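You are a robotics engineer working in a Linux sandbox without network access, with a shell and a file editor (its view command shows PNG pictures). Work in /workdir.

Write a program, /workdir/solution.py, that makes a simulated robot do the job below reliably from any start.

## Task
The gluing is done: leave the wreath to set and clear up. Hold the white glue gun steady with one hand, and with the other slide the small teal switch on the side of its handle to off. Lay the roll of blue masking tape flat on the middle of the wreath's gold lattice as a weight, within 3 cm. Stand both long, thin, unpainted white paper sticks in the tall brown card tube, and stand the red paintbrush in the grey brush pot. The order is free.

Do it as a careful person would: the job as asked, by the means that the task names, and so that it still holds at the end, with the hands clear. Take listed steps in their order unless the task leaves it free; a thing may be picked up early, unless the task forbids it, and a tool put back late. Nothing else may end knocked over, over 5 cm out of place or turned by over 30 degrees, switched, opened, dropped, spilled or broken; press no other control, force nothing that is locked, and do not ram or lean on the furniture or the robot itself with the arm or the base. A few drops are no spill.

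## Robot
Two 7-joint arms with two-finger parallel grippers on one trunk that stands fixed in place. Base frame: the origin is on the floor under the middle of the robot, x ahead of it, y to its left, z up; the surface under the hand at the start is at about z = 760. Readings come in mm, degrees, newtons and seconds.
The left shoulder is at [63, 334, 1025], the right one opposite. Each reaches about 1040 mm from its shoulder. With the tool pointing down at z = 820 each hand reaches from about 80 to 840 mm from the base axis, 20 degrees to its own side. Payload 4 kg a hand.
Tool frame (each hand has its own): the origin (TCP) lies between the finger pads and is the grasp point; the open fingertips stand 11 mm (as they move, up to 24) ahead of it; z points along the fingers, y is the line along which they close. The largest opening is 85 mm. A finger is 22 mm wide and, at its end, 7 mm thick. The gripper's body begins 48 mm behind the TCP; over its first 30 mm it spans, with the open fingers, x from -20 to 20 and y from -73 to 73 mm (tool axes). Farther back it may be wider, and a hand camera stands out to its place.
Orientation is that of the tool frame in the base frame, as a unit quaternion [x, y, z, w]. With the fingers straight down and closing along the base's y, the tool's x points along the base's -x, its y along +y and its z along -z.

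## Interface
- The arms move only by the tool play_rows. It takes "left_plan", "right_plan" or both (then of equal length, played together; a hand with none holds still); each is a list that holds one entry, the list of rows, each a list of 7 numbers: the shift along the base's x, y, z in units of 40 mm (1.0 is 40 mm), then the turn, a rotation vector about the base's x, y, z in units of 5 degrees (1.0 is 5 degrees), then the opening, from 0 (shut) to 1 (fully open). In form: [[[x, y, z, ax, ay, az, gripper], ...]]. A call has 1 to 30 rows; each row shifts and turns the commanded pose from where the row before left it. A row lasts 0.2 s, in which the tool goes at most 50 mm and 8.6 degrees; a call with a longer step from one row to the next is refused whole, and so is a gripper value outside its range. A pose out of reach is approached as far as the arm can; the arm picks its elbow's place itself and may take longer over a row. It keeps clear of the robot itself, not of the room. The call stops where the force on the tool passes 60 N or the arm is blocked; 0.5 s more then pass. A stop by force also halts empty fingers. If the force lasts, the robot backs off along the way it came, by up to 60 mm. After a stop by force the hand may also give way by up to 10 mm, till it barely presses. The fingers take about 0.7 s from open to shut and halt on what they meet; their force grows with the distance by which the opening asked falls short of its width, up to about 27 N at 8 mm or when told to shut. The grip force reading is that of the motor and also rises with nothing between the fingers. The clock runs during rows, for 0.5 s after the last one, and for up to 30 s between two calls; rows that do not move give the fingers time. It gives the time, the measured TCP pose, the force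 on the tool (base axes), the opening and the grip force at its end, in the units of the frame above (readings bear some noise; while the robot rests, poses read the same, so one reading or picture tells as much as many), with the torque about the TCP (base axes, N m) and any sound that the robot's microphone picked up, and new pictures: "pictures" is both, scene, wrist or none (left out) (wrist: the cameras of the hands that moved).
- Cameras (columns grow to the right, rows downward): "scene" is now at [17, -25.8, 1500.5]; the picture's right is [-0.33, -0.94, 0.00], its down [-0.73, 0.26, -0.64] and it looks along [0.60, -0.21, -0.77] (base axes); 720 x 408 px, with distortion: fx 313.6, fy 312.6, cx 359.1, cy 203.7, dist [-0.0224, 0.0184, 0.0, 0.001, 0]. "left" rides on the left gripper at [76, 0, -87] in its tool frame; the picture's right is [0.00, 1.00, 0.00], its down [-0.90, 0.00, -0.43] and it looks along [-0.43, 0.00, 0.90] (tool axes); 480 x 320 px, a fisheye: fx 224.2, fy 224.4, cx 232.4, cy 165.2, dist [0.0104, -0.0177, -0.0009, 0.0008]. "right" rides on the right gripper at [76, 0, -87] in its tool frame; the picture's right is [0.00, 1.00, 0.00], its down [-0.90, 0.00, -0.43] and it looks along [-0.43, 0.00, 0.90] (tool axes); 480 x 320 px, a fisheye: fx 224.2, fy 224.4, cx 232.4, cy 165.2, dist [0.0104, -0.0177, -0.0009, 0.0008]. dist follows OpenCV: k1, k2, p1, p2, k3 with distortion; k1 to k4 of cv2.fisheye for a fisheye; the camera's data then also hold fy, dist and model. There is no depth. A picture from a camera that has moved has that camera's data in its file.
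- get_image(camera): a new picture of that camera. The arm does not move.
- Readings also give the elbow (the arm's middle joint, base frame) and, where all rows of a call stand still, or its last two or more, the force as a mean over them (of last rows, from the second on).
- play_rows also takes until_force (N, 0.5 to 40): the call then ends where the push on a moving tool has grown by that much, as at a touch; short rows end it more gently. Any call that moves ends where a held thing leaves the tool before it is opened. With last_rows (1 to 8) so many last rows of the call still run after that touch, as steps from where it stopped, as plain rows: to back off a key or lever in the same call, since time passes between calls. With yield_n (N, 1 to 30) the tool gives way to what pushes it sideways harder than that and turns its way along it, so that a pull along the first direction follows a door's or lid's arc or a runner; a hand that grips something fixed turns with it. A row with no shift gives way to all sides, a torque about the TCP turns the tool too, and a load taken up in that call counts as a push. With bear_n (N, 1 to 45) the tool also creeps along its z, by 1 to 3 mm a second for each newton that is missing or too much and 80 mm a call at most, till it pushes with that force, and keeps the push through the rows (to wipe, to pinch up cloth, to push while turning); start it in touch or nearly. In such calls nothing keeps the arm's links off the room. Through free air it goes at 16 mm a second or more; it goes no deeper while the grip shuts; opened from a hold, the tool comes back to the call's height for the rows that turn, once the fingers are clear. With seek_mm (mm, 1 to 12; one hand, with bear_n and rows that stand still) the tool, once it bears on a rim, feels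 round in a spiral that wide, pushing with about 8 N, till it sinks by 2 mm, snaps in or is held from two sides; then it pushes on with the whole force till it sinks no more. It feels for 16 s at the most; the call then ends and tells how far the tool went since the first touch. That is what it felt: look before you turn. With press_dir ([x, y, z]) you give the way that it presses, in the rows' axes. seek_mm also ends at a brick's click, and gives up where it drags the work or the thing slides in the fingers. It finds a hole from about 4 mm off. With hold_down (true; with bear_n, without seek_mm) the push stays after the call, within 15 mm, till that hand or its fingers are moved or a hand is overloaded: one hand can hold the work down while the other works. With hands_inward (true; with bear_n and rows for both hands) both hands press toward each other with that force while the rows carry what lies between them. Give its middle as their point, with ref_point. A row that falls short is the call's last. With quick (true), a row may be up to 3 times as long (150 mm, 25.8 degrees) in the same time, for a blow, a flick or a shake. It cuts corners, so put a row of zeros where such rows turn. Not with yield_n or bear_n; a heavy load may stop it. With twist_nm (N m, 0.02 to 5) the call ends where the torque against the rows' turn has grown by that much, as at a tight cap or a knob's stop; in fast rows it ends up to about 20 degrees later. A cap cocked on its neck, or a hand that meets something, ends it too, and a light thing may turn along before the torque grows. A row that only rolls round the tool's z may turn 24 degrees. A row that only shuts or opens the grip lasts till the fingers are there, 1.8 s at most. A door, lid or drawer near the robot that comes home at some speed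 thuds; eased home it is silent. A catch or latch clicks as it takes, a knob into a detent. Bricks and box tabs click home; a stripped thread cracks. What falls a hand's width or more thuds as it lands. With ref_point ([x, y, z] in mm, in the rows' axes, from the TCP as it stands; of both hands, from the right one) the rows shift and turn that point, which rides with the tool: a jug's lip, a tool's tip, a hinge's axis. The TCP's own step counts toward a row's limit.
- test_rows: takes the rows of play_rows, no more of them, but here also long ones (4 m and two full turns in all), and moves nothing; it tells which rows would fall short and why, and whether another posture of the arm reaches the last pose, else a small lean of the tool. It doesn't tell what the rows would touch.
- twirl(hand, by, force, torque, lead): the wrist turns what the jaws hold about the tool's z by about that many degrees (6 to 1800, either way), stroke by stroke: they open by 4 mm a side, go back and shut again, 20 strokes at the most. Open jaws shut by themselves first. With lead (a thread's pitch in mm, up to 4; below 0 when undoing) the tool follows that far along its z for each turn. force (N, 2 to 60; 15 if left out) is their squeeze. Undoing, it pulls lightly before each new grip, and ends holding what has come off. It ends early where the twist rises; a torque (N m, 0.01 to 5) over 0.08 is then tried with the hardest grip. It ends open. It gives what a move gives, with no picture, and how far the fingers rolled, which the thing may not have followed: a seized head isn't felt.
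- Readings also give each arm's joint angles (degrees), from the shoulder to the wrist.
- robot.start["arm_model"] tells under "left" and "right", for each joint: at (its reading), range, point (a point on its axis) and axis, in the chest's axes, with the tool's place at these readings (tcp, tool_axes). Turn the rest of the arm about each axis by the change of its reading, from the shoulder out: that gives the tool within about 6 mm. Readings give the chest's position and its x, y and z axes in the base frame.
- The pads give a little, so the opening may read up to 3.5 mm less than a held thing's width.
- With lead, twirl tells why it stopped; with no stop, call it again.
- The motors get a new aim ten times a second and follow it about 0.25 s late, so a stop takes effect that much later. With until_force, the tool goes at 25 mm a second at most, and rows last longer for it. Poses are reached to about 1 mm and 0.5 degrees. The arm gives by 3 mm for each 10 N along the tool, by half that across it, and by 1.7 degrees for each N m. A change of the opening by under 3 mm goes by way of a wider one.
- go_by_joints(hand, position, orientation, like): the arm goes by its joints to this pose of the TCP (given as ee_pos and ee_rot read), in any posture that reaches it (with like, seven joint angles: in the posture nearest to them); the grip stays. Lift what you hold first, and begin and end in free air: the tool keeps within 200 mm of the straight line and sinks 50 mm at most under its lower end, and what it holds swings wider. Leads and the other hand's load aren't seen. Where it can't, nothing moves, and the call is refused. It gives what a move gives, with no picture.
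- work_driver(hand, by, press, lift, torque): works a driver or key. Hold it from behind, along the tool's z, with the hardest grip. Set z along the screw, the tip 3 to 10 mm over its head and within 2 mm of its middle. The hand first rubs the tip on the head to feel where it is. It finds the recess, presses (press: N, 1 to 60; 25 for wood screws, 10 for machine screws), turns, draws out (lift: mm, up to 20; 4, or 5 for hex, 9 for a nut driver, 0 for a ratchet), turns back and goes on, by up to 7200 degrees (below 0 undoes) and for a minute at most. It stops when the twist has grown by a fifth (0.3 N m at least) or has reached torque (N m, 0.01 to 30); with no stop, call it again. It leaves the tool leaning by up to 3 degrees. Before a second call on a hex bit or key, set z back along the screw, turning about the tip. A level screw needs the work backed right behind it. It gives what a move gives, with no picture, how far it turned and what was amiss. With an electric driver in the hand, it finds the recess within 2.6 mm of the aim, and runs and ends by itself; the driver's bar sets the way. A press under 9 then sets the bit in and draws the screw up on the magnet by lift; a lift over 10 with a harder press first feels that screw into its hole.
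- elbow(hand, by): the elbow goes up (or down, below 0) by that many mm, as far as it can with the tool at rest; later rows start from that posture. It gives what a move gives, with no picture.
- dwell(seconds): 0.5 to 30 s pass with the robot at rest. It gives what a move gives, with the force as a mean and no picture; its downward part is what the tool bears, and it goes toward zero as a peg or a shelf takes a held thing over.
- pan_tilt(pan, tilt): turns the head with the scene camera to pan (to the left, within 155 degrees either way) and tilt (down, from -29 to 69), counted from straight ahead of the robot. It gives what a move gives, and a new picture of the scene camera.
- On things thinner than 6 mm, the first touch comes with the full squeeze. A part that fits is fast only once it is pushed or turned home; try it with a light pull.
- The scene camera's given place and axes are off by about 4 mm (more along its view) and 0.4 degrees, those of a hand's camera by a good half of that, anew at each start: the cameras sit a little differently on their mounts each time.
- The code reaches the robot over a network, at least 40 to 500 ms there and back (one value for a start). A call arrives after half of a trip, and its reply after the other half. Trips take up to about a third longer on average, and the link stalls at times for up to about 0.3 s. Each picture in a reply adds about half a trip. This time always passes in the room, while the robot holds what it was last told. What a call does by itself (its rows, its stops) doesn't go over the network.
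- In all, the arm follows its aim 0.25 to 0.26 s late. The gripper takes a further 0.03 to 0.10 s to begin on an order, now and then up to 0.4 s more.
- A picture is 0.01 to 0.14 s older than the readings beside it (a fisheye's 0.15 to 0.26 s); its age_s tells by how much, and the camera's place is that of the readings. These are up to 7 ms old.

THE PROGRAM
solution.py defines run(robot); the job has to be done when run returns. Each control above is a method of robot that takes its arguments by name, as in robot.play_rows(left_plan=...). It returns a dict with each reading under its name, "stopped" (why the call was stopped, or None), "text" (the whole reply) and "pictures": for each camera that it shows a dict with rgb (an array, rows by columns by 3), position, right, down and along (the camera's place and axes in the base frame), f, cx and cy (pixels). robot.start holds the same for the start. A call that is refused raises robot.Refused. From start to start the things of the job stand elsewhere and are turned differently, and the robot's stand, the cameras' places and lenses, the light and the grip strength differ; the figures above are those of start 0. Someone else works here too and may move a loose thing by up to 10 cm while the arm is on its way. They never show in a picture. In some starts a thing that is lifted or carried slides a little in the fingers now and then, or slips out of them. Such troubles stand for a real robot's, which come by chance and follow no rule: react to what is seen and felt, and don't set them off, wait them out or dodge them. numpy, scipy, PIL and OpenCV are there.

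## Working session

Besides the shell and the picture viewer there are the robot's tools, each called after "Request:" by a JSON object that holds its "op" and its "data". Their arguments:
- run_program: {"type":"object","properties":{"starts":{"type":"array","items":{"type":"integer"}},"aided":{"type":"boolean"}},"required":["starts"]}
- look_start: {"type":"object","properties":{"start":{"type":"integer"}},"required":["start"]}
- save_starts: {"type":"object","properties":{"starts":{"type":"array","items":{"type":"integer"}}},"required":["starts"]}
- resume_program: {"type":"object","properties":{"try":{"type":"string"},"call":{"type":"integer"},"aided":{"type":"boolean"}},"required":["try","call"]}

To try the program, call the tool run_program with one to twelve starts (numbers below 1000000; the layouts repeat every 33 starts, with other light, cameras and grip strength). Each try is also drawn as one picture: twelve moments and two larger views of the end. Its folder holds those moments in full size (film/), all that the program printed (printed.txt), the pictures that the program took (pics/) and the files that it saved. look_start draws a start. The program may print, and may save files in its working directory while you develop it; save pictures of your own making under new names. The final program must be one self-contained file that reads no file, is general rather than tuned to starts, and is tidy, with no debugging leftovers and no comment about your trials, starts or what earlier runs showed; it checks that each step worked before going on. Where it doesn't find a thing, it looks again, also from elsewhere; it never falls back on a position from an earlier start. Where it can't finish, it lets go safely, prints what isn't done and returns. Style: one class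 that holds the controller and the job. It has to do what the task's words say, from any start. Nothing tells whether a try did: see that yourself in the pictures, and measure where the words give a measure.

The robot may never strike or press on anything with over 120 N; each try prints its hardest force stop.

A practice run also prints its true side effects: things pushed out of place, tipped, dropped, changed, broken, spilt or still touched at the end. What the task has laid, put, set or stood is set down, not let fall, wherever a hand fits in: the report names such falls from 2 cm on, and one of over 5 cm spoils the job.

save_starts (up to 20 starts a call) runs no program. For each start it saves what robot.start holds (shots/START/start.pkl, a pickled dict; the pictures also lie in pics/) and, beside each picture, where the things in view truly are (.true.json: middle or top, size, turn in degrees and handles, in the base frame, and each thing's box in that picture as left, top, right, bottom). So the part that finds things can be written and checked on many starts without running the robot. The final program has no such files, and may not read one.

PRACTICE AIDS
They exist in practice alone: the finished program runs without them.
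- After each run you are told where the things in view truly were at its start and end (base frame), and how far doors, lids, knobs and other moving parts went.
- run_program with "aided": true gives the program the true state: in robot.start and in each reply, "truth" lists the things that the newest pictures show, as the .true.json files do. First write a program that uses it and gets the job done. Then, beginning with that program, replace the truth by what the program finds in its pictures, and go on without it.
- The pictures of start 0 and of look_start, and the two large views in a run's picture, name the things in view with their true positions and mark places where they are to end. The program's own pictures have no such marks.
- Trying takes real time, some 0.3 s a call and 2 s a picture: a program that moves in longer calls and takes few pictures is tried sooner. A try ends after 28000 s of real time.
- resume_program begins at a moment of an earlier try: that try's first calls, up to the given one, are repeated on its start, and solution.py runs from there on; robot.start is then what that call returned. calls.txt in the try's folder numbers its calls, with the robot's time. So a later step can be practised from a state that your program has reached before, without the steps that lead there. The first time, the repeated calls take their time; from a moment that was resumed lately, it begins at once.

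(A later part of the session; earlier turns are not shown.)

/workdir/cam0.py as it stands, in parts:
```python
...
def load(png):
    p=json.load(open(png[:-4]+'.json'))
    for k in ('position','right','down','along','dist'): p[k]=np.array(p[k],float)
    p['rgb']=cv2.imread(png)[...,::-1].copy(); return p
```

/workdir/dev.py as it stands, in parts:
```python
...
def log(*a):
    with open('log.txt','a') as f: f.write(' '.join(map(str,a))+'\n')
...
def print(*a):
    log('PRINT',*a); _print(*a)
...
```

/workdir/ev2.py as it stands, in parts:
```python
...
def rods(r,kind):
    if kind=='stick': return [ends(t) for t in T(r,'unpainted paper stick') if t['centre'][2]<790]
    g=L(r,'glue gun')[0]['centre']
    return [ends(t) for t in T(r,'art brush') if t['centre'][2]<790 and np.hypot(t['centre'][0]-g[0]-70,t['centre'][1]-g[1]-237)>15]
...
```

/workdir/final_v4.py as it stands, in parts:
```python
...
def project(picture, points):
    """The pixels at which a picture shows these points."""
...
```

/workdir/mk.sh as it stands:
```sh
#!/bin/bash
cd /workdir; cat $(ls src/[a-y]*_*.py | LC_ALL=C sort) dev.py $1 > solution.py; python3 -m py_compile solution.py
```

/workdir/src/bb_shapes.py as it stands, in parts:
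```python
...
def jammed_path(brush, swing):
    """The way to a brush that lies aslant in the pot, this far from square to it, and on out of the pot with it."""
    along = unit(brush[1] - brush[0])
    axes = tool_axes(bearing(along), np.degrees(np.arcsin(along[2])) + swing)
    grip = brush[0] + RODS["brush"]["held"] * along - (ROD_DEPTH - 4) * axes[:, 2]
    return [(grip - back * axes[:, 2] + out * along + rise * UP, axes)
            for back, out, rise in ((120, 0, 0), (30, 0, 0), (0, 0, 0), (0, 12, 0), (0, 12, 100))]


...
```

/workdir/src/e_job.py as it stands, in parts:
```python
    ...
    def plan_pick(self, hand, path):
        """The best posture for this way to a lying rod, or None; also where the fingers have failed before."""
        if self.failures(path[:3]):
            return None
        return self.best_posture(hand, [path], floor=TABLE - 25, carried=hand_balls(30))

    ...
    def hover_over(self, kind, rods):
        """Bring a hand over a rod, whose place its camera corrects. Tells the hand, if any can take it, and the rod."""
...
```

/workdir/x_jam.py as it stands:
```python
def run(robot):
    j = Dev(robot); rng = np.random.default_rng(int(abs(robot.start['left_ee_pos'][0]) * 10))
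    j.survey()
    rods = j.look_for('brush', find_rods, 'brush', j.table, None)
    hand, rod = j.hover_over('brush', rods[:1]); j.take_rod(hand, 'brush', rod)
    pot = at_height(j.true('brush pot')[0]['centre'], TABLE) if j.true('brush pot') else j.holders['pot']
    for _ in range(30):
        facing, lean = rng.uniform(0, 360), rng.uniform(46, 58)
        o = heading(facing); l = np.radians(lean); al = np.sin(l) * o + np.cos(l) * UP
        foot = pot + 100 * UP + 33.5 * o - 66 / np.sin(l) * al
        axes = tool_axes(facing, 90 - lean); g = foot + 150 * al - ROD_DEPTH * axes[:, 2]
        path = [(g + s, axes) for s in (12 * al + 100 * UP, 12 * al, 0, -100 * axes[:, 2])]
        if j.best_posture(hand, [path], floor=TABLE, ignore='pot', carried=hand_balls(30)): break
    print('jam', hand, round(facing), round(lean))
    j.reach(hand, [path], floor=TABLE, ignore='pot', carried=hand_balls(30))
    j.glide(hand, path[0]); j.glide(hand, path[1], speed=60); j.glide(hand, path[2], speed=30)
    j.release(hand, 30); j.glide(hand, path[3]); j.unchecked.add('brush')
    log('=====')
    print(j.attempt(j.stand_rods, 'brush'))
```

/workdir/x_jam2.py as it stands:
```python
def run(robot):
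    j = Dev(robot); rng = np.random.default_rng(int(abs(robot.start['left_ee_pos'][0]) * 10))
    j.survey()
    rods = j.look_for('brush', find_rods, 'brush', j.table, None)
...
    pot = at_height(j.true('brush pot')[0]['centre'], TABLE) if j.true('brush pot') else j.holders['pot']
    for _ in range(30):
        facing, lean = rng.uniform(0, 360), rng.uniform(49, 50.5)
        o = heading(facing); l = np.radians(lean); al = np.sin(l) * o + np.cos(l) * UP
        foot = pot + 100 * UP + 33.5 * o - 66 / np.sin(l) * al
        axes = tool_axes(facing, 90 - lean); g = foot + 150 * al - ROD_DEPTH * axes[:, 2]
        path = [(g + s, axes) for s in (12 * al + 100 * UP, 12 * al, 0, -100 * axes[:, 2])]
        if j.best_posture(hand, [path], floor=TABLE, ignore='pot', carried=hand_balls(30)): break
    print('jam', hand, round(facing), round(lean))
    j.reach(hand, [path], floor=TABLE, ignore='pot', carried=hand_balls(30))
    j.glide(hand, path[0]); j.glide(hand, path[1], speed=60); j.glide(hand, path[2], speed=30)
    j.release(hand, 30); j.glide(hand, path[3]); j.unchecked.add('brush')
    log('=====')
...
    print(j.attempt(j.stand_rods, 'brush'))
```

Request:
{"op": "run_program", "data": {"starts": [1039,1040,1043,1045,1047,1048], "aided": true}}

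```text
start 1039: the program ran to its end; ended at 168 s after 84 calls; force stops 0; side effects: none; picture: runs/037_start1039/film.png
truly, at the start (base frame, mm): glue gun middle [628.0, 286.0, 779.0], turned -89.0 degrees; masking tape middle [601.0, -288.0, 772.0], turned -155.0 degrees; lattice top [834.0, 12.0, 788.0], turned -90.0 degrees; unpainted paper stick middle [350.0, -58.0, 763.0], turned -93.0 degrees; tall card tube middle [553.0, -528.0, 870.0], turned -113.0 degrees; unpainted paper stick middle [500.0, -19.0, 763.0], turned -89.0 degrees; art brush middle [414.0, -125.0, 765.0], turned 82.0 degrees; brush pot middle [440.0, 331.0, 809.0], turned -112.0 degrees
truly, at the end (base frame, mm): glue gun middle [628.0, 286.0, 779.0], turned -89.0 degrees; masking tape middle [601.0, -288.0, 772.0], turned -155.0 degrees; lattice top [834.0, 12.0, 788.0], turned -90.0 degrees; unpainted paper stick middle [350.0, -58.0, 763.0], turned -93.0 degrees; tall card tube middle [553.0, -528.0, 870.0], turned -113.0 degrees; unpainted paper stick middle [500.0, -19.0, 763.0], turned -89.0 degrees; art brush middle [421.0, 355.0, 857.0], turned 120.0 degrees; brush pot middle [440.0, 332.0, 809.0], turned -112.0 degrees
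truly, parts that move: first fern leaf tip turns from -60 (shut) to 60 (open) degrees: -0 at the start, -0 to -0 on the way, -0 at the end; first fern leaf middle turns from -60 (shut) to 60 (open) degrees: 0 at the start, 0 to 0 on the way, 0 at the end; second fern leaf middle turns from -60 (shut) to 60 (open) degrees: -0 at the start, -0 to -0 on the way, -0 at the end; second fern leaf tip turns from -60 (shut) to 60 (open) degrees: -0 at the start, -0 to -0 on the way, -0 at the end; fourth tuft of red petals turns from -35 (shut) to 65 (open) degrees: 0 at the start, 0 to 0 on the way, 0 at the end; fifth tuft of red petals turns from -35 (shut) to 65 (open) degrees: 0 at the start, 0 to 0 on the way, 0 at the end; glue gun trigger turns from 0 (shut) to 20 (open) degrees: -0 at the start, -0 to -0 on the way, -0 at the end; wire stand turns from 0 (shut) to 115 (open) degrees: 0 at the start, 0 to 0 on the way, 0 at the end
jam right 87 49
True

start 1040: the program ran to its end; ended at 78 s after 40 calls; force stops 0; side effects: none; picture: runs/037_start1040/film.png
truly, at the start (base frame, mm): glue gun middle [578.0, 286.0, 779.0], turned -89.0 degrees; masking tape middle [688.0, -287.0, 772.0], turned -177.0 degrees; lattice top [784.0, 12.0, 788.0], turned -90.0 degrees; unpainted paper stick middle [389.0, 14.0, 763.0], turned 72.0 degrees; tall card tube middle [435.0, -331.0, 870.0], turned 150.0 degrees; unpainted paper stick middle [300.0, -79.0, 763.0], turned -91.0 degrees; art brush middle [538.0, 15.0, 765.0], turned 127.0 degrees; brush pot middle [355.0, 331.0, 809.0], turned -19.0 degrees
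truly, at the end (base frame, mm): glue gun middle [578.0, 286.0, 779.0], turned -89.0 degrees; masking tape middle [688.0, -287.0, 772.0], turned -177.0 degrees; lattice top [784.0, 12.0, 788.0], turned -90.0 degrees; unpainted paper stick middle [389.0, 14.0, 763.0], turned 72.0 degrees; tall card tube middle [435.0, -331.0, 870.0], turned 150.0 degrees; unpainted paper stick middle [300.0, -79.0, 763.0], turned -91.0 degrees; art brush middle [365.0, 359.0, 856.0], turned 73.0 degrees; brush pot middle [355.0, 331.0, 809.0], turned -19.0 degrees
truly, parts that move: first fern leaf middle turns from -60 (shut) to 60 (open) degrees: 0 at the start, 0 to 0 on the way, 0 at the end; first fern leaf tip turns from -60 (shut) to 60 (open) degrees: -0 at the start, -0 to -0 on the way, -0 at the end; second fern leaf tip turns from -60 (shut) to 60 (open) degrees: -0 at the start, -0 to -0 on the way, -0 at the end; second fern leaf middle turns from -60 (shut) to 60 (open) degrees: -0 at the start, -0 to -0 on the way, -0 at the end; third fern leaf middle turns from -60 (shut) to 60 (open) degrees: 0 at the start, 0 to 0 on the way, 0 at the end; fourth tuft of red petals turns from -35 (shut) to 65 (open) degrees: 0 at the start, 0 to 0 on the way, 0 at the end; third tuft of red petals turns from -35 (shut) to 65 (open) degrees: 0 at the start, 0 to 0 on the way, 0 at the end; fifth tuft of red petals turns from -35 (shut) to 65 (open) degrees: 0 at the start, 0 to 0 on the way, 0 at the end
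jam right 75 46
True

start 1043: the program ran to its end; ended at 94 s after 43 calls; force stops 0; side effects: none; picture: runs/037_start1043/film.png
truly, at the start (base frame, mm): glue gun middle [678.0, 236.0, 779.0], turned -89.0 degrees; masking tape middle [817.0, -362.0, 772.0], turned 66.0 degrees; lattice top [884.0, -38.0, 788.0], turned -90.0 degrees; unpainted paper stick middle [451.0, -58.0, 763.0], turned -107.0 degrees; tall card tube middle [389.0, -496.0, 870.0], turned -35.0 degrees; unpainted paper stick middle [530.0, -100.0, 763.0], turned -90.0 degrees; art brush middle [604.0, -58.0, 765.0], turned -70.0 degrees; brush pot middle [431.0, 331.0, 809.0], turned 9.0 degrees
truly, at the end (base frame, mm): glue gun middle [678.0, 236.0, 779.0], turned -89.0 degrees; masking tape middle [817.0, -362.0, 772.0], turned 66.0 degrees; lattice top [884.0, -38.0, 788.0], turned -90.0 degrees; unpainted paper stick middle [451.0, -58.0, 763.0], turned -107.0 degrees; tall card tube middle [389.0, -496.0, 870.0], turned -35.0 degrees; unpainted paper stick middle [530.0, -100.0, 763.0], turned -90.0 degrees; art brush middle [426.0, 360.0, 856.0], turned 100.0 degrees; brush pot middle [431.0, 331.0, 809.0], turned 9.0 degrees
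truly, parts that move: first fern leaf middle turns from -60 (shut) to 60 (open) degrees: 0 at the start, 0 to 0 on the way, 0 at the end; first fern leaf tip turns from -60 (shut) to 60 (open) degrees: -0 at the start, -0 to -0 on the way, -0 at the end; second fern leaf middle turns from -60 (shut) to 60 (open) degrees: -0 at the start, -0 to -0 on the way, -0 at the end; fourth tuft of red petals turns from -35 (shut) to 65 (open) degrees: 0 at the start, 0 to 0 on the way, 0 at the end; second fern leaf tip turns from -60 (shut) to 60 (open) degrees: -0 at the start, -0 to -0 on the way, -0 at the end; fifth tuft of red petals turns from -35 (shut) to 65 (open) degrees: 0 at the start, 0 to 0 on the way, 0 at the end; glue gun trigger turns from 0 (shut) to 20 (open) degrees: -0 at the start, -0 to -0 on the way, -0 at the end; fitted glue stick slides from 0 (shut) to 88 (open) mm: 22 at the start, 22 to 22 on the way, 22 at the end
jam right 101 47
True

start 1045: the program crashed; ended at 41 s after 21 calls; force stops 0; side effects: brush is still touched; picture: runs/037_start1045/film.png
truly, at the start (base frame, mm): glue gun middle [628.0, 336.0, 779.0], turned -89.0 degrees; masking tape middle [665.0, -236.0, 772.0], turned -109.0 degrees; lattice top [834.0, 62.0, 788.0], turned -90.0 degrees; unpainted paper stick middle [436.0, -57.0, 763.0], turned 83.0 degrees; tall card tube middle [536.0, -403.0, 870.0], turned 151.0 degrees; unpainted paper stick middle [344.0, -8.0, 763.0], turned 92.0 degrees; art brush middle [581.0, -43.0, 765.0], turned 60.0 degrees; brush pot middle [495.0, 507.0, 809.0], turned -37.0 degrees
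truly, at the end (base frame, mm): glue gun middle [628.0, 336.0, 779.0], turned -89.0 degrees; masking tape middle [665.0, -236.0, 772.0], turned -109.0 degrees; lattice top [834.0, 62.0, 788.0], turned -90.0 degrees; unpainted paper stick middle [436.0, -57.0, 763.0], turned 83.0 degrees; tall card tube middle [536.0, -403.0, 870.0], turned 151.0 degrees; unpainted paper stick middle [344.0, -8.0, 763.0], turned 92.0 degrees; art brush middle [582.0, -44.0, 880.0], turned 59.0 degrees; brush pot middle [495.0, 507.0, 809.0], turned -37.0 degrees; long gold stick middle [730.0, 70.0, 786.0], turned -102.0 degrees; long gold stick middle [771.0, 67.0, 786.0], turned -103.0 degrees; trimmed gold stick middle [808.0, -52.0, 778.0], turned -22.0 degrees; trimmed gold stick middle [824.0, -15.0, 778.0], turned -21.0 degrees; long gold stick middle [812.0, 66.0, 786.0], turned -103.0 degrees; trimmed gold stick middle [838.0, 26.0, 779.0], turned -21.0 degrees; trimmed gold stick middle [843.0, 66.0, 780.0], turned -20.0 degrees; long gold stick middle [856.0, 67.0, 786.0], turned -103.0 degrees
truly, parts that move: first fern leaf middle turns from -60 (shut) to 60 (open) degrees: 0 at the start, 0 to 0 on the way, 0 at the end; first fern leaf tip turns from -60 (shut) to 60 (open) degrees: -0 at the start, -0 to -0 on the way, -0 at the end; third fern leaf middle turns from -60 (shut) to 60 (open) degrees: 0 at the start, 0 to 0 on the way, 0 at the end; second fern leaf tip turns from -60 (shut) to 60 (open) degrees: -0 at the start, -0 to -0 on the way, -0 at the end; glue gun trigger turns from 0 (shut) to 20 (open) degrees: -0 at the start, -0 to -0 on the way, -0 at the end; second fern leaf middle turns from -60 (shut) to 60 (open) degrees: -0 at the start, -0 to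 -0 on the way, -0 at the end; fourth tuft of red petals turns from -35 (shut) to 65 (open) degrees: 0 at the start, 0 to 0 on the way, 0 at the end; fifth tuft of red petals turns from -35 (shut) to 65 (open) degrees: 0 at the start, 0 to 0 on the way, 0 at the end
jam right 62 58
Traceback (most recent call last):
  File "solution.py", line 1554, in run
    j.reach(hand, [path], floor=TABLE, ignore='pot', carried=hand_balls(30))
    ~~~~~~~^^^^^^^^^^^^^^^^^^^^^^^^^^^^^^^^^^^^^^^^^^^^^^^^^^^^^^^^^^^^^^^^^
  File "solution.py", line 963, in reach
    raise RuntimeError(f"the {hand} arm has no posture for its next step")
RuntimeError: the right arm has no posture for its next step

start 1047: the program ran to its end; ended at 166 s after 85 calls; force stops 0; side effects: none; picture: runs/037_start1047/film.png
truly, at the start (base frame, mm): glue gun middle [628.0, 286.0, 779.0], turned -89.0 degrees; masking tape middle [723.0, -274.0, 772.0], turned 8.0 degrees; lattice top [834.0, 12.0, 788.0], turned -90.0 degrees; unpainted paper stick middle [331.0, -48.0, 763.0], turned 84.0 degrees; tall card tube middle [558.0, -307.0, 870.0], turned -163.0 degrees; unpainted paper stick middle [415.0, -66.0, 763.0], turned -97.0 degrees; art brush middle [505.0, 70.0, 765.0], turned 98.0 degrees; brush pot middle [432.0, 355.0, 809.0], turned -132.0 degrees
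truly, at the end (base frame, mm): glue gun middle [628.0, 286.0, 779.0], turned -89.0 degrees; masking tape middle [723.0, -274.0, 772.0], turned 8.0 degrees; lattice top [834.0, 12.0, 788.0], turned -90.0 degrees; unpainted paper stick middle [331.0, -48.0, 763.0], turned 84.0 degrees; tall card tube middle [558.0, -307.0, 870.0], turned -163.0 degrees; unpainted paper stick middle [415.0, -66.0, 763.0], turned -97.0 degrees; art brush middle [424.0, 385.0, 857.0], turned 119.0 degrees; brush pot middle [432.0, 355.0, 809.0], turned -132.0 degrees
truly, parts that move: first fern leaf tip turns from -60 (shut) to 60 (open) degrees: -0 at the start, -0 to -0 on the way, -0 at the end; first fern leaf middle turns from -60 (shut) to 60 (open) degrees: 0 at the start, 0 to 0 on the way, 0 at the end; second fern leaf tip turns from -60 (shut) to 60 (open) degrees: -0 at the start, -0 to -0 on the way, -0 at the end; second fern leaf middle turns from -60 (shut) to 60 (open) degrees: -0 at the start, -0 to -0 on the way, -0 at the end; third fern leaf middle turns from -60 (shut) to 60 (open) degrees: 0 at the start, 0 to 0 on the way, 0 at the end; fourth tuft of red petals turns from -35 (shut) to 65 (open) degrees: 0 at the start, 0 to 0 on the way, 0 at the end; third tuft of red petals turns from -35 (shut) to 65 (open) degrees: 0 at the start, 0 to 0 on the way, 0 at the end; fifth tuft of red petals turns from -35 (shut) to 65 (open) degrees: 0 at the start, 0 to 0 on the way, 0 at the end
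jam right 86 50
True

start 1048: the program ran to its end; ended at 888 s after 444 calls; force stops 0; side effects: brush on the floor; picture: runs/037_start1048/film.png
truly, at the start (base frame, mm): glue gun middle [578.0, 286.0, 779.0], turned -89.0 degrees; masking tape middle [616.0, -271.0, 772.0], turned 4.0 degrees; lattice top [784.0, 12.0, 788.0], turned -90.0 degrees; unpainted paper stick middle [331.0, -2.0, 763.0], turned -107.0 degrees; tall card tube middle [364.0, -325.0, 870.0], turned 162.0 degrees; unpainted paper stick middle [459.0, -34.0, 763.0], turned -92.0 degrees; art brush middle [510.0, -50.0, 765.0], turned -90.0 degrees; brush pot middle [327.0, 314.0, 809.0], turned 102.0 degrees
truly, at the end (base frame, mm): glue gun middle [578.0, 286.0, 779.0], turned -89.0 degrees; masking tape middle [616.0, -271.0, 772.0], turned 4.0 degrees; lattice top [784.0, 12.0, 788.0], turned -90.0 degrees; unpainted paper stick middle [331.0, -2.0, 763.0], turned -107.0 degrees; tall card tube middle [364.0, -325.0, 870.0], turned 162.0 degrees; unpainted paper stick middle [459.0, -34.0, 763.0], turned -92.0 degrees; brush pot middle [327.0, 314.0, 809.0], turned 102.0 degrees
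truly, parts that move: first fern leaf middle turns from -60 (shut) to 60 (open) degrees: 0 at the start, 0 to 0 on the way, 0 at the end; first fern leaf tip turns from -60 (shut) to 60 (open) degrees: -0 at the start, -0 to -0 on the way, -0 at the end; second fern leaf tip turns from -60 (shut) to 60 (open) degrees: -0 at the start, -0 to -0 on the way, -0 at the end; second fern leaf middle turns from -60 (shut) to 60 (open) degrees: -0 at the start, -0 to -0 on the way, -0 at the end; third fern leaf middle turns from -60 (shut) to 60 (open) degrees: 0 at the start, 0 to 0 on the way, 0 at the end; glue gun trigger turns from 0 (shut) to 20 (open) degrees: -0 at the start, -0 to -0 on the way, -0 at the end; wire stand turns from 0 (shut) to 115 (open) degrees: 0 at the start, 0 to 0 on the way, 0 at the end; fitted glue stick slides from 0 (shut) to 88 (open) mm: 22 at the start, 22 to 22 on the way, 22 at the end
jam left 225 56
stand_rods: no brush is to be seen
stand_rods: no brush is to be seen
stand_rods: no brush is to be seen
stand_rods: no brush is to be seen
stand_rods: no brush is to be seen
stand_rods: no brush is to be seen
stand_rods: no brush is to be seen
stand_rods: no brush is to be seen
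stand_rods: no brush is to be seen
stand_rods: no brush is to be seen
False
```

```bash
cd /workdir; for d in runs/037_*; do echo == $d; sed -n '/=====/,$p' $d/log.txt | grep -E "find_jammed|held_swing|PRINT|touch|STOP|find_standing" | cut -c1-130; done
```

```text
== runs/037_start1039
  ? 5 hand find_standing brush [439,328,760] ; 86.0 q 0.75 0.52 15.00
  ? 6 hand find_jammed  [[436,295],[448,471]] q 1.41 86.07 51.70 1.04
  ? 7 hand find_jammed  [[440,294],[449,470]] q 1.41 86.89 51.26 -2.37
  ? 8 head held_swing brush 1.9 q 0.92
  ? 9 head held_swing brush -0.7 q 0.79
#67 t=131.8 play r [429.6, 342.9, 907.2] F[-0.7, 0.1, 1.2] w9.2 g39.3 {'until_force': 2.0} touch
  ? 11 hand find_standing brush [439,328,760] ; -233.0 q 0.72 0.73 13.00
  ? 12 hand find_jammed  None q 1.41 -240.63 35.33 4.15
PRINT True
== runs/037_start1040
  ? 5 hand find_standing brush [358,330,760] ; 71.0 q 0.72 0.92 13.00
  ? 6 hand find_jammed  None q 1.42 71.96 34.52 -0.30
PRINT True
== runs/037_start1043
  ? 5 hand find_standing brush [431,330,760] ; 100.0 q 0.72 0.72 13.00
  ? 6 hand find_jammed  None q 1.42 99.19 34.52 1.04
PRINT True
== runs/037_start1045
== runs/037_start1047
  ? 5 hand find_standing brush [435,356,760] ; 85.0 q 0.65 0.64 15.00
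  ? 6 hand find_jammed  [[430,323],[450,495]] q 1.13 83.22 50.37 1.33
  ? 7 hand find_jammed  [[425,324],[444,492]] q 1.39 83.37 48.81 6.67
  ? 8 head held_swing brush 7.1 q 0.84
  ? 9 head held_swing brush 6.1 q 0.79
  ? 10 head held_swing brush 6.8 q 0.74
#69 t=132.4 play r [427.9, 370.1, 905.2] F[-0.1, 0.1, -0.2] w9.4 g41.7 {'until_force': 2.0} touch
  ? 12 hand find_standing brush [435,356,760] ; -251.0 q 0.71 0.63 13.00
  ? 13 hand find_jammed  None q 1.40 -242.56 33.78 -5.04
PRINT True
== runs/037_start1048
  ? 5 hand find_standing brush [328,314,760] ;  q 0.70 0.01 0.00
PRINT stand_rods: no brush is to be seen
  ? 14 hand find_standing brush [328,314,760] ;  q 0.72 0.01 0.00
PRINT stand_rods: no brush is to be seen
  ? 23 hand find_standing brush [327,316,760] ;  q 0.74 0.01 0.00
PRINT stand_rods: no brush is to be seen
  ? 32 hand find_standing brush [328,316,760] ;  q 0.73 0.01 0.00
PRINT stand_rods: no brush is to be seen
  ? 41 hand find_standing brush [327,316,760] ;  q 0.74 0.01 0.00
PRINT stand_rods: no brush is to be seen
  ? 50 hand find_standing brush [327,315,760] ;  q 0.75 0.01 0.00
PRINT stand_rods: no brush is to be seen
  ? 59 hand find_standing brush [328,316,760] ;  q 0.70 0.01 0.00
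PRINT stand_rods: no brush is to be seen
  ? 68 hand find_standing brush [328,316,760] ;  q 0.73 0.01 0.00
PRINT stand_rods: no brush is to be seen
  ? 77 hand find_standing brush [327,316,760] ;  q 0.70 0.01 0.00
PRINT stand_rods: no brush is to be seen
  ? 86 hand find_standing brush [327,316,760] ;  q 0.73 0.01 0.00
PRINT stand_rods: no brush is to be seen
PRINT False
```

```bash
cd /workdir; python3 - <<'E'
s=open('x_jam.py').read()
s=s.replace("hand, rod = j.hover_over('brush', rods[:1]);","""plan_pick = j.plan_pick; j.plan_pick = lambda h, p: plan_pick(h, p) if h == 'left' else None
    hand, rod = j.hover_over('brush', rods[:1]); j.plan_pick = plan_pick;""")
s=s.replace("rng.uniform(0, 360), rng.uniform(46, 58)","rng.uniform(0, 360), rng.uniform(49, 50.5)")
s=s.replace("    log('=====')","""    log('=====')
    forced = (-15, -30)[int(rng.integers(2))]; print('swing', forced)
    best = j.best_posture
    def forcing(hand, paths, penalties=None, **k):
        if penalties == (0, 2, 4): penalties = [0 if s == forced else 50 for s in (0, -15, -30)]
        return best(hand, paths, penalties, **k)
    j.best_posture = forcing""")
open('x_jam2.py','w').write(s)
E
./mk.sh x_jam2.py
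```

```text
(no output)
```

Request:
{"op": "run_program", "data": {"starts": [1045,1047,1048,1049,1058], "aided": true}}

```text
start 1045: the program ran to its end; ended at 154 s after 83 calls; force stops 0; side effects: none; picture: runs/038_start1045/film.png
truly, at the start (base frame, mm): glue gun middle [628.0, 336.0, 779.0], turned -89.0 degrees; masking tape middle [665.0, -236.0, 772.0], turned -109.0 degrees; lattice top [834.0, 62.0, 788.0], turned -90.0 degrees; unpainted paper stick middle [436.0, -57.0, 763.0], turned 83.0 degrees; tall card tube middle [536.0, -403.0, 870.0], turned 151.0 degrees; unpainted paper stick middle [344.0, -8.0, 763.0], turned 92.0 degrees; art brush middle [581.0, -43.0, 765.0], turned 60.0 degrees; brush pot middle [495.0, 507.0, 809.0], turned -37.0 degrees
truly, at the end (base frame, mm): glue gun middle [628.0, 336.0, 779.0], turned -89.0 degrees; masking tape middle [665.0, -236.0, 772.0], turned -109.0 degrees; lattice top [834.0, 62.0, 788.0], turned -90.0 degrees; unpainted paper stick middle [436.0, -57.0, 763.0], turned 83.0 degrees; tall card tube middle [536.0, -403.0, 870.0], turned 151.0 degrees; unpainted paper stick middle [344.0, -8.0, 763.0], turned 92.0 degrees; art brush middle [509.0, 480.0, 857.0], turned -59.0 degrees; brush pot middle [496.0, 507.0, 809.0], turned -37.0 degrees
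truly, parts that move: first fern leaf middle turns from -60 (shut) to 60 (open) degrees: 0 at the start, 0 to 0 on the way, 0 at the end; first fern leaf tip turns from -60 (shut) to 60 (open) degrees: -0 at the start, -0 to -0 on the way, -0 at the end; third fern leaf middle turns from -60 (shut) to 60 (open) degrees: 0 at the start, 0 to 0 on the way, 0 at the end; second fern leaf tip turns from -60 (shut) to 60 (open) degrees: -0 at the start, -0 to -0 on the way, -0 at the end; glue gun trigger turns from 0 (shut) to 20 (open) degrees: -0 at the start, -0 to -0 on the way, -0 at the end; fitted glue stick slides from 0 (shut) to 88 (open) mm: 22 at the start, 22 to 22 on the way, 22 at the end; wire stand turns from 0 (shut) to 115 (open) degrees: 0 at the start, 0 to 0 on the way, 0 at the end
jam left 6 49
swing -30
True

start 1047: the program crashed; ended at 45 s after 18 calls; force stops 0; side effects: brush is still touched; picture: runs/038_start1047/film.png
truly, at the start (base frame, mm): glue gun middle [628.0, 286.0, 779.0], turned -89.0 degrees; masking tape middle [723.0, -274.0, 772.0], turned 8.0 degrees; lattice top [834.0, 12.0, 788.0], turned -90.0 degrees; unpainted paper stick middle [331.0, -48.0, 763.0], turned 84.0 degrees; tall card tube middle [558.0, -307.0, 870.0], turned -163.0 degrees; unpainted paper stick middle [415.0, -66.0, 763.0], turned -97.0 degrees; art brush middle [505.0, 70.0, 765.0], turned 98.0 degrees; brush pot middle [432.0, 355.0, 809.0], turned -132.0 degrees
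truly, at the end (base frame, mm): glue gun middle [628.0, 286.0, 779.0], turned -89.0 degrees; glue gun switch middle [642.0, 334.0, 792.0], slid to 7.0 (shut 0.0, open 7.0); masking tape middle [723.0, -274.0, 772.0], turned 8.0 degrees; lattice top [834.0, 12.0, 788.0], turned -90.0 degrees; unpainted paper stick middle [331.0, -48.0, 763.0], turned 84.0 degrees; tall card tube middle [558.0, -307.0, 870.0], turned -163.0 degrees; unpainted paper stick middle [415.0, -66.0, 763.0], turned -97.0 degrees; art brush middle [497.0, 19.0, 765.0], turned 92.0 degrees; brush pot middle [432.0, 355.0, 809.0], turned -132.0 degrees; wire stand middle [654.0, 267.0, 780.0], turned to 0.0 degrees (shut 0.0, open 115.0); glue gun trigger middle [635.0, 303.0, 778.0], turned to -0.0 degrees (shut 0.0, open 20.0); long gold stick middle [730.0, 20.0, 786.0], turned -102.0 degrees; long gold stick middle [771.0, 17.0, 786.0], turned -103.0 degrees; fitted glue stick middle [674.0, 332.0, 777.0], slid to 22.0 (shut 0.0, open 88.0); wire hanging loop middle [709.0, 301.0, 779.0], turned to -0.0 degrees (shut 0.0, open 120.0); long gold stick middle [812.0, 16.0, 786.0], turned -103.0 degrees
truly, parts that move: first fern leaf tip turns from -60 (shut) to 60 (open) degrees: -0 at the start, -0 to -0 on the way, -0 at the end; first fern leaf middle turns from -60 (shut) to 60 (open) degrees: 0 at the start, 0 to 0 on the way, 0 at the end; second fern leaf tip turns from -60 (shut) to 60 (open) degrees: -0 at the start, -0 to -0 on the way, -0 at the end; second fern leaf middle turns from -60 (shut) to 60 (open) degrees: -0 at the start, -0 to -0 on the way, -0 at the end; third fern leaf middle turns from -60 (shut) to 60 (open) degrees: 0 at the start, 0 to 0 on the way, 0 at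 the end; glue gun trigger turns from 0 (shut) to 20 (open) degrees: -0 at the start, -0 to -0 on the way, -0 at the end; glue gun switch slides from 0 (shut) to 7 (open) mm: 7 at the start, 7 to 7 on the way, 7 at the end; wire stand turns from 0 (shut) to 115 (open) degrees: 0 at the start, 0 to 0 on the way, 0 at the end
Traceback (most recent call last):
  File "solution.py", line 1545, in run
    hand, rod = j.hover_over('brush', rods[:1]); j.plan_pick = plan_pick; j.take_rod(hand, 'brush', rod)
                                                                          ~~~~~~~~~~^^^^^^^^^^^^^^^^^^^^
  File "solution.py", line 1304, in take_rod
    self.pinch_rod(hand, kind, pick_path(rod, spec["held"]))
    ~~~~~~~~~~~~~~^^^^^^^^^^^^^^^^^^^^^^^^^^^^^^^^^^^^^^^^^^
  File "solution.py", line 1300, in pinch_rod
    raise RuntimeError(f"the fingers missed the {kind}")
RuntimeError: the fingers missed the brush

start 1048: the program ran to its end; ended at 165 s after 87 calls; force stops 0; side effects: none; picture: runs/038_start1048/film.png
truly, at the start (base frame, mm): glue gun middle [578.0, 286.0, 779.0], turned -89.0 degrees; masking tape middle [616.0, -271.0, 772.0], turned 4.0 degrees; lattice top [784.0, 12.0, 788.0], turned -90.0 degrees; unpainted paper stick middle [331.0, -2.0, 763.0], turned -107.0 degrees; tall card tube middle [364.0, -325.0, 870.0], turned 162.0 degrees; unpainted paper stick middle [459.0, -34.0, 763.0], turned -92.0 degrees; art brush middle [510.0, -50.0, 765.0], turned -90.0 degrees; brush pot middle [327.0, 314.0, 809.0], turned 102.0 degrees
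truly, at the end (base frame, mm): glue gun middle [578.0, 286.0, 779.0], turned -89.0 degrees; masking tape middle [616.0, -271.0, 772.0], turned 4.0 degrees; lattice top [784.0, 12.0, 788.0], turned -90.0 degrees; unpainted paper stick middle [331.0, -2.0, 763.0], turned -107.0 degrees; tall card tube middle [364.0, -325.0, 870.0], turned 162.0 degrees; unpainted paper stick middle [459.0, -34.0, 763.0], turned -92.0 degrees; art brush middle [315.0, 286.0, 857.0], turned -109.0 degrees; brush pot middle [326.0, 313.0, 809.0], turned 102.0 degrees
truly, parts that move: first fern leaf middle turns from -60 (shut) to 60 (open) degrees: 0 at the start, 0 to 0 on the way, 0 at the end; first fern leaf tip turns from -60 (shut) to 60 (open) degrees: -0 at the start, -0 to -0 on the way, -0 at the end; second fern leaf tip turns from -60 (shut) to 60 (open) degrees: -0 at the start, -0 to -0 on the way, -0 at the end; second fern leaf middle turns from -60 (shut) to 60 (open) degrees: -0 at the start, -0 to -0 on the way, -0 at the end; third fern leaf middle turns from -60 (shut) to 60 (open) degrees: 0 at the start, 0 to 0 on the way, 0 at the end; glue gun trigger turns from 0 (shut) to 20 (open) degrees: -0 at the start, -0 to -0 on the way, -0 at the end; wire stand turns from 0 (shut) to 115 (open) degrees: 0 at the start, 0 to 0 on the way, 0 at the end; fitted glue stick slides from 0 (shut) to 88 (open) mm: 22 at the start, 22 to 22 on the way, 22 at the end
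jam left 225 50
swing -15
True

start 1049: the program ran to its end; ended at 180 s after 87 calls; force stops 0; side effects: none; picture: runs/038_start1049/film.png
truly, at the start (base frame, mm): glue gun middle [578.0, 286.0, 779.0], turned -89.0 degrees; masking tape middle [865.0, -342.0, 772.0], turned -130.0 degrees; lattice top [784.0, 12.0, 788.0], turned -90.0 degrees; unpainted paper stick middle [360.0, -50.0, 763.0], turned -90.0 degrees; tall card tube middle [419.0, -431.0, 870.0], turned 26.0 degrees; unpainted paper stick middle [445.0, -128.0, 763.0], turned 72.0 degrees; art brush middle [318.0, 30.0, 765.0], turned -96.0 degrees; brush pot middle [348.0, 350.0, 809.0], turned -68.0 degrees
truly, at the end (base frame, mm): glue gun middle [578.0, 286.0, 779.0], turned -89.0 degrees; masking tape middle [865.0, -342.0, 772.0], turned -130.0 degrees; lattice top [784.0, 12.0, 788.0], turned -90.0 degrees; unpainted paper stick middle [360.0, -50.0, 763.0], turned -90.0 degrees; tall card tube middle [419.0, -431.0, 870.0], turned 26.0 degrees; unpainted paper stick middle [445.0, -128.0, 763.0], turned 72.0 degrees; art brush middle [348.0, 320.0, 857.0], turned -92.0 degrees; brush pot middle [349.0, 349.0, 809.0], turned -69.0 degrees
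truly, parts that move: first fern leaf middle turns from -60 (shut) to 60 (open) degrees: 0 at the start, 0 to 0 on the way, 0 at the end; first fern leaf tip turns from -60 (shut) to 60 (open) degrees: -0 at the start, -0 to -0 on the way, -0 at the end; second fern leaf tip turns from -60 (shut) to 60 (open) degrees: -0 at the start, -0 to -0 on the way, -0 at the end; second fern leaf middle turns from -60 (shut) to 60 (open) degrees: -0 at the start, -0 to -0 on the way, -0 at the end; third fern leaf middle turns from -60 (shut) to 60 (open) degrees: 0 at the start, 0 to 0 on the way, 0 at the end; glue gun trigger turns from 0 (shut) to 20 (open) degrees: -0 at the start, -0 to -0 on the way, -0 at the end; wire stand turns from 0 (shut) to 115 (open) degrees: 0 at the start, 0 to 0 on the way, 0 at the end; fitted glue stick slides from 0 (shut) to 88 (open) mm: 22 at the start, 22 to 22 on the way, 22 at the end
jam left 309 49
swing -15
True

start 1058: the program ran to its end; ended at 168 s after 75 calls; force stops 0; side effects: none; picture: runs/038_start1058/film.png
truly, at the start (base frame, mm): glue gun middle [678.0, 336.0, 779.0], turned -89.0 degrees; masking tape middle [880.0, -294.0, 772.0], turned 166.0 degrees; lattice top [884.0, 62.0, 788.0], turned -90.0 degrees; unpainted paper stick middle [459.0, -60.0, 763.0], turned -76.0 degrees; tall card tube middle [479.0, -391.0, 870.0], turned 61.0 degrees; unpainted paper stick middle [530.0, 0.0, 763.0], turned -90.0 degrees; art brush middle [593.0, 87.0, 765.0], turned -89.0 degrees; brush pot middle [442.0, 505.0, 809.0], turned 169.0 degrees
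truly, at the end (base frame, mm): glue gun middle [678.0, 336.0, 779.0], turned -89.0 degrees; masking tape middle [880.0, -294.0, 772.0], turned 166.0 degrees; lattice top [884.0, 62.0, 788.0], turned -90.0 degrees; unpainted paper stick middle [459.0, -60.0, 763.0], turned -76.0 degrees; tall card tube middle [479.0, -391.0, 870.0], turned 61.0 degrees; unpainted paper stick middle [530.0, 0.0, 763.0], turned -90.0 degrees; art brush middle [448.0, 535.0, 857.0], turned 87.0 degrees; brush pot middle [442.0, 506.0, 809.0], turned 169.0 degrees
truly, parts that move: first fern leaf tip turns from -60 (shut) to 60 (open) degrees: -0 at the start, -0 to -0 on the way, -0 at the end; first fern leaf middle turns from -60 (shut) to 60 (open) degrees: 0 at the start, 0 to 0 on the way, 0 at the end; glue gun trigger turns from 0 (shut) to 20 (open) degrees: -0 at the start, -0 to -0 on the way, -0 at the end; wire stand turns from 0 (shut) to 115 (open) degrees: 0 at the start, 0 to 0 on the way, 0 at the end; glue gun switch slides from 0 (shut) to 7 (open) mm: 7 at the start, 7 to 7 on the way, 7 at the end; fitted glue stick slides from 0 (shut) to 88 (open) mm: 22 at the start, 22 to 22 on the way, 22 at the end
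jam left 119 50
swing -30
True
```

```bash
cd /workdir; n=$(ls runs | tail -1 | cut -c1-3); for d in runs/${n}_*; do echo == $d; sed -n '/=====/,$p' $d/log.txt | grep -E "find_jammed|held_swing|PRINT|touch|STOP" | cut -c1-130 | head -14; done
```

```text
== runs/038_start1045
PRINT swing -30
  ? 6 hand find_jammed  [[460,504],[623,522]] q 1.00 6.43 46.67 -4.15
  ? 7 hand find_jammed  [[460,506],[632,526]] q 1.42 6.50 50.59 -2.07
  ? 8 head held_swing brush -31.5 q 0.79
  ? 9 head held_swing brush -31.2 q 0.79
#67 t=125.9 play l [503.2, 492.1, 916.1] F[-0.6, -0.4, 0.1] w9.5 g24.9 {'until_force': 2.0} touch
  ? 12 hand find_jammed  None q 1.38 -59.28 34.22 -4.15
PRINT True
== runs/038_start1047
== runs/038_start1048
PRINT swing -15
  ? 6 hand find_jammed  [[352,337],[225,223]] q 1.02 -138.11 49.63 -1.19
  ? 7 hand find_jammed  [[354,335],[219,216]] q 1.43 -138.48 53.04 1.19
  ? 8 head held_swing brush -11.6 q 0.92
  ? 9 head held_swing brush -11.2 q 0.76
  ? 10 head held_swing brush -12.3 q 0.95
  ? 11 head held_swing brush -11.6 q 0.81
#71 t=136.6 play l [322.9, 296.0, 915.6] F[-0.3, 0.6, -0.9] w9.3 g34.2 {'until_force': 2.0} touch
  ? 14 hand find_jammed  None q 1.41 249.11 34.52 -1.63
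PRINT True
== runs/038_start1049
PRINT swing -15
  ? 6 hand find_jammed  [[329,378],[432,250]] q 1.02 -51.26 46.81 0.30
  ? 7 hand find_jammed  [[328,377],[438,245]] q 1.42 -50.22 49.78 -1.04
  ? 8 head held_swing brush -12.4 q 0.84
  ? 9 head held_swing brush -12.4 q 0.73
#70 t=143.3 play l [350.6, 333.7, 911.8] F[0.1, -0.8, 0.3] w9.1 g31.1 {'until_force': 2.0} touch
  ? 12 hand find_jammed  None q 1.31 -92.13 34.37 -0.15
PRINT True
== runs/038_start1058
PRINT swing -30
  ? 6 hand find_jammed  [[464,481],[379,627]] q 1.25 -239.65 48.89 -1.04
  ? 7 hand find_jammed  [[456,477],[373,624]] q 1.39 119.54 48.81 7.41
  ? 8 head held_swing brush -27.6 q 0.91
#59 t=131.1 play l [445.6, 492.6, 983.9] F[0.0, 0.5, 0.0] w0.0 g30.1 {'until_force': 3} STOP stopped in row 3 (left hand): the hel
  ? 11 hand find_jammed  None q 1.41 86.17 34.30 -4.59
PRINT True
```

```bash
cd /workdir; sed -n '/=====/,$p' runs/038_start1058/log.txt | sed -n 18,36p | cut -c1-170; ls runs/038_start1058/pics | grep png | tr '\n' ' '; python3 - <<'E'
import pickle,glob,cv2,numpy as np
exec(open('final_v4.py').read())
ims=[]
for d,n in (('038_start1058',8),('038_start1058',7),('038_start1045',8),('036_start1053',5)):
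    r=pickle.load(open(glob.glob(f'runs/{d}/rec_{n:03d}*')[0],'rb')); p=r['picture']; im=cv2.imdecode(p['rgb'],1)[...,::-1]
    pos,ax=r['poses']['left']; u,v=project(p,pos+20*ax[:,2]); u,v=int(u),int(v)
    b=[t for t in r['truth'] if t['name']=='art brush']
    print(d,n,[( (np.array(t['centre'])-pos)@ax).round(1) for t in b])
    im=cv2.copyMakeBorder(np.ascontiguousarray(im),100,100,100,100,cv2.BORDER_CONSTANT)
    h=80 if p['model']!='fisheye' else 100
    ims.append(cv2.resize(im[v+100-h:v+100+h,u+100-h:u+100+h],(400,400),interpolation=cv2.INTER_CUBIC))
cv2.imwrite('m1.png',np.hstack(ims))
E
```

```text
#45 t=104.5 go_b l [420.5, 555.2, 1033.2] F[0.9, 0.0, 0.6] w40.5 g0.0  dq=0.4 dp=0.2 J[22, 30, 73, 91, -18, 77, -69]
  ? 7 hand find_jammed  [[456,477],[373,624]] q 1.39 119.54 48.81 7.41
#48 t=108.5 play l [404.7, 567.5, 946.5] F[0.4, -0.4, 0.3] w40.5 g0.0 
#49 t=110.5 play l [402.9, 572.4, 916.6] F[-0.3, 0.1, 0.0] w40.5 g0.0 {'until_force': 3}
#50 t=112.3 play l [403.0, 572.3, 916.5] F[0.5, 0.6, -0.6] w9.0 g43.2 
#51 t=113.5 play l [398.0, 580.3, 924.5] F[-0.5, -0.5, -0.2] w9.0 g42.3 
#52 t=116.1 play l [397.4, 579.9, 1024.9] F[-0.1, -0.5, 0.2] w9.0 g43.5 
#53 t=118.5 go_b l [467.2, 534.9, 1095.0] F[-0.1, -0.6, -0.5] w9.0 g42.6  dq=1.0 dp=0.3 J[28, 17, 53, 89, 9, 70, -75]
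#54 t=121.0 go_b l [477.1, 587.6, 1113.8] F[-0.2, 0.8, -0.5] w9.0 g43.3  dq=0.2 dp=0.4 J[28, 26, 48, 87, 30, 70, -103]
#55 t=123.2 go_b l [446.5, 491.2, 1063.8] F[0.8, 0.0, -0.2] w9.0 g42.7  dq=0.1 dp=0.6 J[30, 22, 19, 108, 53, 76, -126]
#56 t=124.2 play l [446.6, 491.1, 1062.6] F[0.8, -1.1, 0.0] w9.0 g42.2 {'until_force': 3}
  ? 8 head find_holder pot [441,505,760] q 0.87
  ? 8 head held_swing brush -27.6 q 0.91
#59 t=131.1 play l [445.6, 492.6, 983.9] F[0.0, 0.5, 0.0] w0.0 g30.1 {'until_force': 3} STOP stopped in row 3 (left hand): the held thing left the tool; the commanded pos
#62 t=134.8 play l [445.7, 492.5, 984.0] F[1.0, 0.0, 0.3] w24.1 g0.1 
#63 t=136.7 play l [445.3, 421.4, 1009.4] F[0.1, -0.4, -0.4] w24.1 g0.1 
#64 t=137.7 play l [446.0, 422.3, 1013.5] F[-0.3, 0.2, 0.1] w24.1 g0.0 
#65 t=142.1 go_b l [443.8, 514.5, 1093.0] F[-0.4, -0.3, 0.5] w24.1 g0.1  dq=0.6 dp=0.5 J[10, 19, 22, 83, 23, 86, -69]
#66 t=146.5 go_b l [420.3, 619.7, 1270.0] F[-0.8, -0.6, 1.1] w24.1 g0.0  dq=3.2 dp=0.4 J[-18, 9, 25, 59, -3, 93, -3]
000_left.png 000_right.png 000_scene.png 010_scene.png 011_scene.png 018_left.png 028_left.png 044_scene.png 045_scene.png 052_left.png 054_left.png 062_left.png 074_scene.png 075_scene.png 077_scene.png 078_scene.png 085_scene.png 086_scene.png 091_left.png 093_left.png 038_start1058 8 [array([-33. ,   0.4,  34.1]), array([-216.1,  301.1,  221. ])]
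038_start1058 7 [array([-32.1,  -5.9, 154. ]), array([-199.8,  290.1,  235.5])]
038_start1045 8 [array([-30.9,   0.4,  35.4]), array([-225.2, -207.2,  208.6])]
036_start1053 5 [array([-33.7,  -0.1,  18.7]), array([-286.1, -285.7,  125. ])]
```

View /workdir/m1.png

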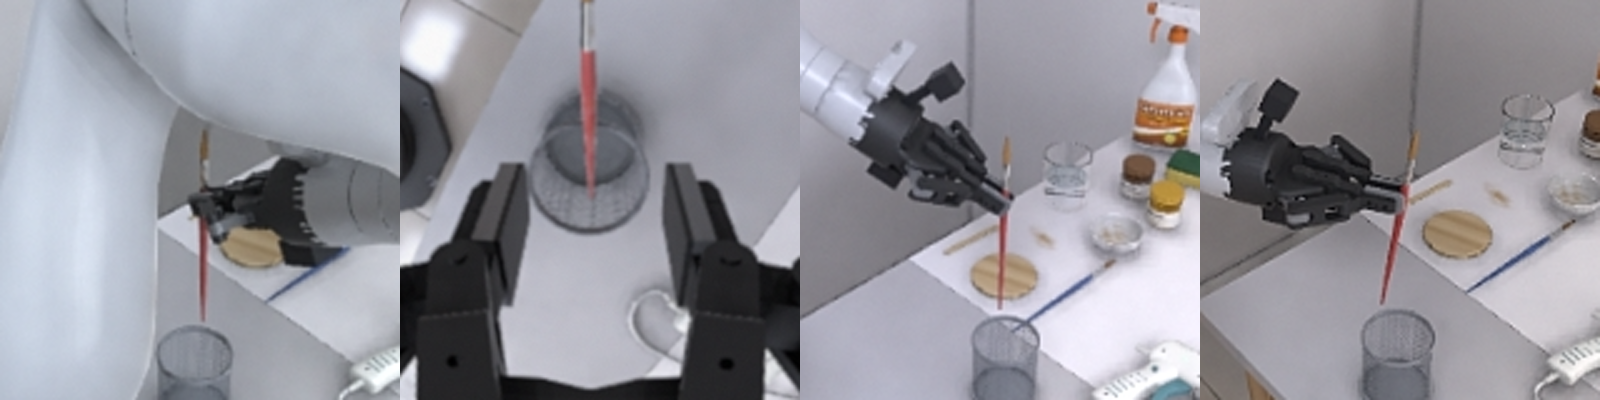

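```bash
cd /workdir; sed -i 's/(ROD_DEPTH - 4) \* axes/(ROD_DEPTH - 7) * axes/' src/*.py; grep -n "ROD_DEPTH - 7" src/*.py; ./mk.sh x_resume.py
```

```text
src/bb_shapes.py:48:    grip = brush[0] + RODS["brush"]["held"] * along - (ROD_DEPTH - 7) * axes[:, 2]
```

Request:
{"op": "resume_program", "data": {"try": "034_start1053", "call": 100, "aided": true}}

```text
start 1053: the program ran to its end; ended at 325 s after 54 calls; force stops 0; side effects: none; picture: runs/039_start1053/film.png
truly, at the start (base frame, mm): glue gun middle [628.0, 286.0, 779.0], turned -89.0 degrees; masking tape middle [843.0, -342.0, 772.0], turned 105.0 degrees; lattice top [834.0, 12.0, 788.0], turned -90.0 degrees; unpainted paper stick middle [370.0, -91.0, 763.0], turned 92.0 degrees; tall card tube middle [513.0, -397.0, 870.0], turned 157.0 degrees; unpainted paper stick middle [441.0, 20.0, 763.0], turned -92.0 degrees; art brush middle [486.0, 18.0, 765.0], turned 94.0 degrees; brush pot middle [404.0, 470.0, 809.0], turned -34.0 degrees
truly, at the end (base frame, mm): glue gun middle [630.0, 289.0, 778.0], turned -88.0 degrees; masking tape middle [842.0, 13.0, 801.0], turned 141.0 degrees; lattice top [834.0, 12.0, 788.0], turned -90.0 degrees; unpainted paper stick middle [370.0, -91.0, 763.0], turned 92.0 degrees; tall card tube middle [513.0, -397.0, 870.0], turned 157.0 degrees; unpainted paper stick middle [441.0, 20.0, 763.0], turned -92.0 degrees; art brush middle [418.0, 443.0, 856.0], turned -66.0 degrees; brush pot middle [404.0, 470.0, 809.0], turned -34.0 degrees
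truly, parts that move: glue gun trigger turns from 0 (shut) to 20 (open) degrees: -0 at the start, -0 to -0 on the way, -0 at the end; fitted glue stick slides from 0 (shut) to 88 (open) mm: 22 at the start, 22 to 22 on the way, 22 at the end; wire stand turns from 0 (shut) to 115 (open) degrees: 0 at the start, 0 to 0 on the way, 0 at the end
True
```

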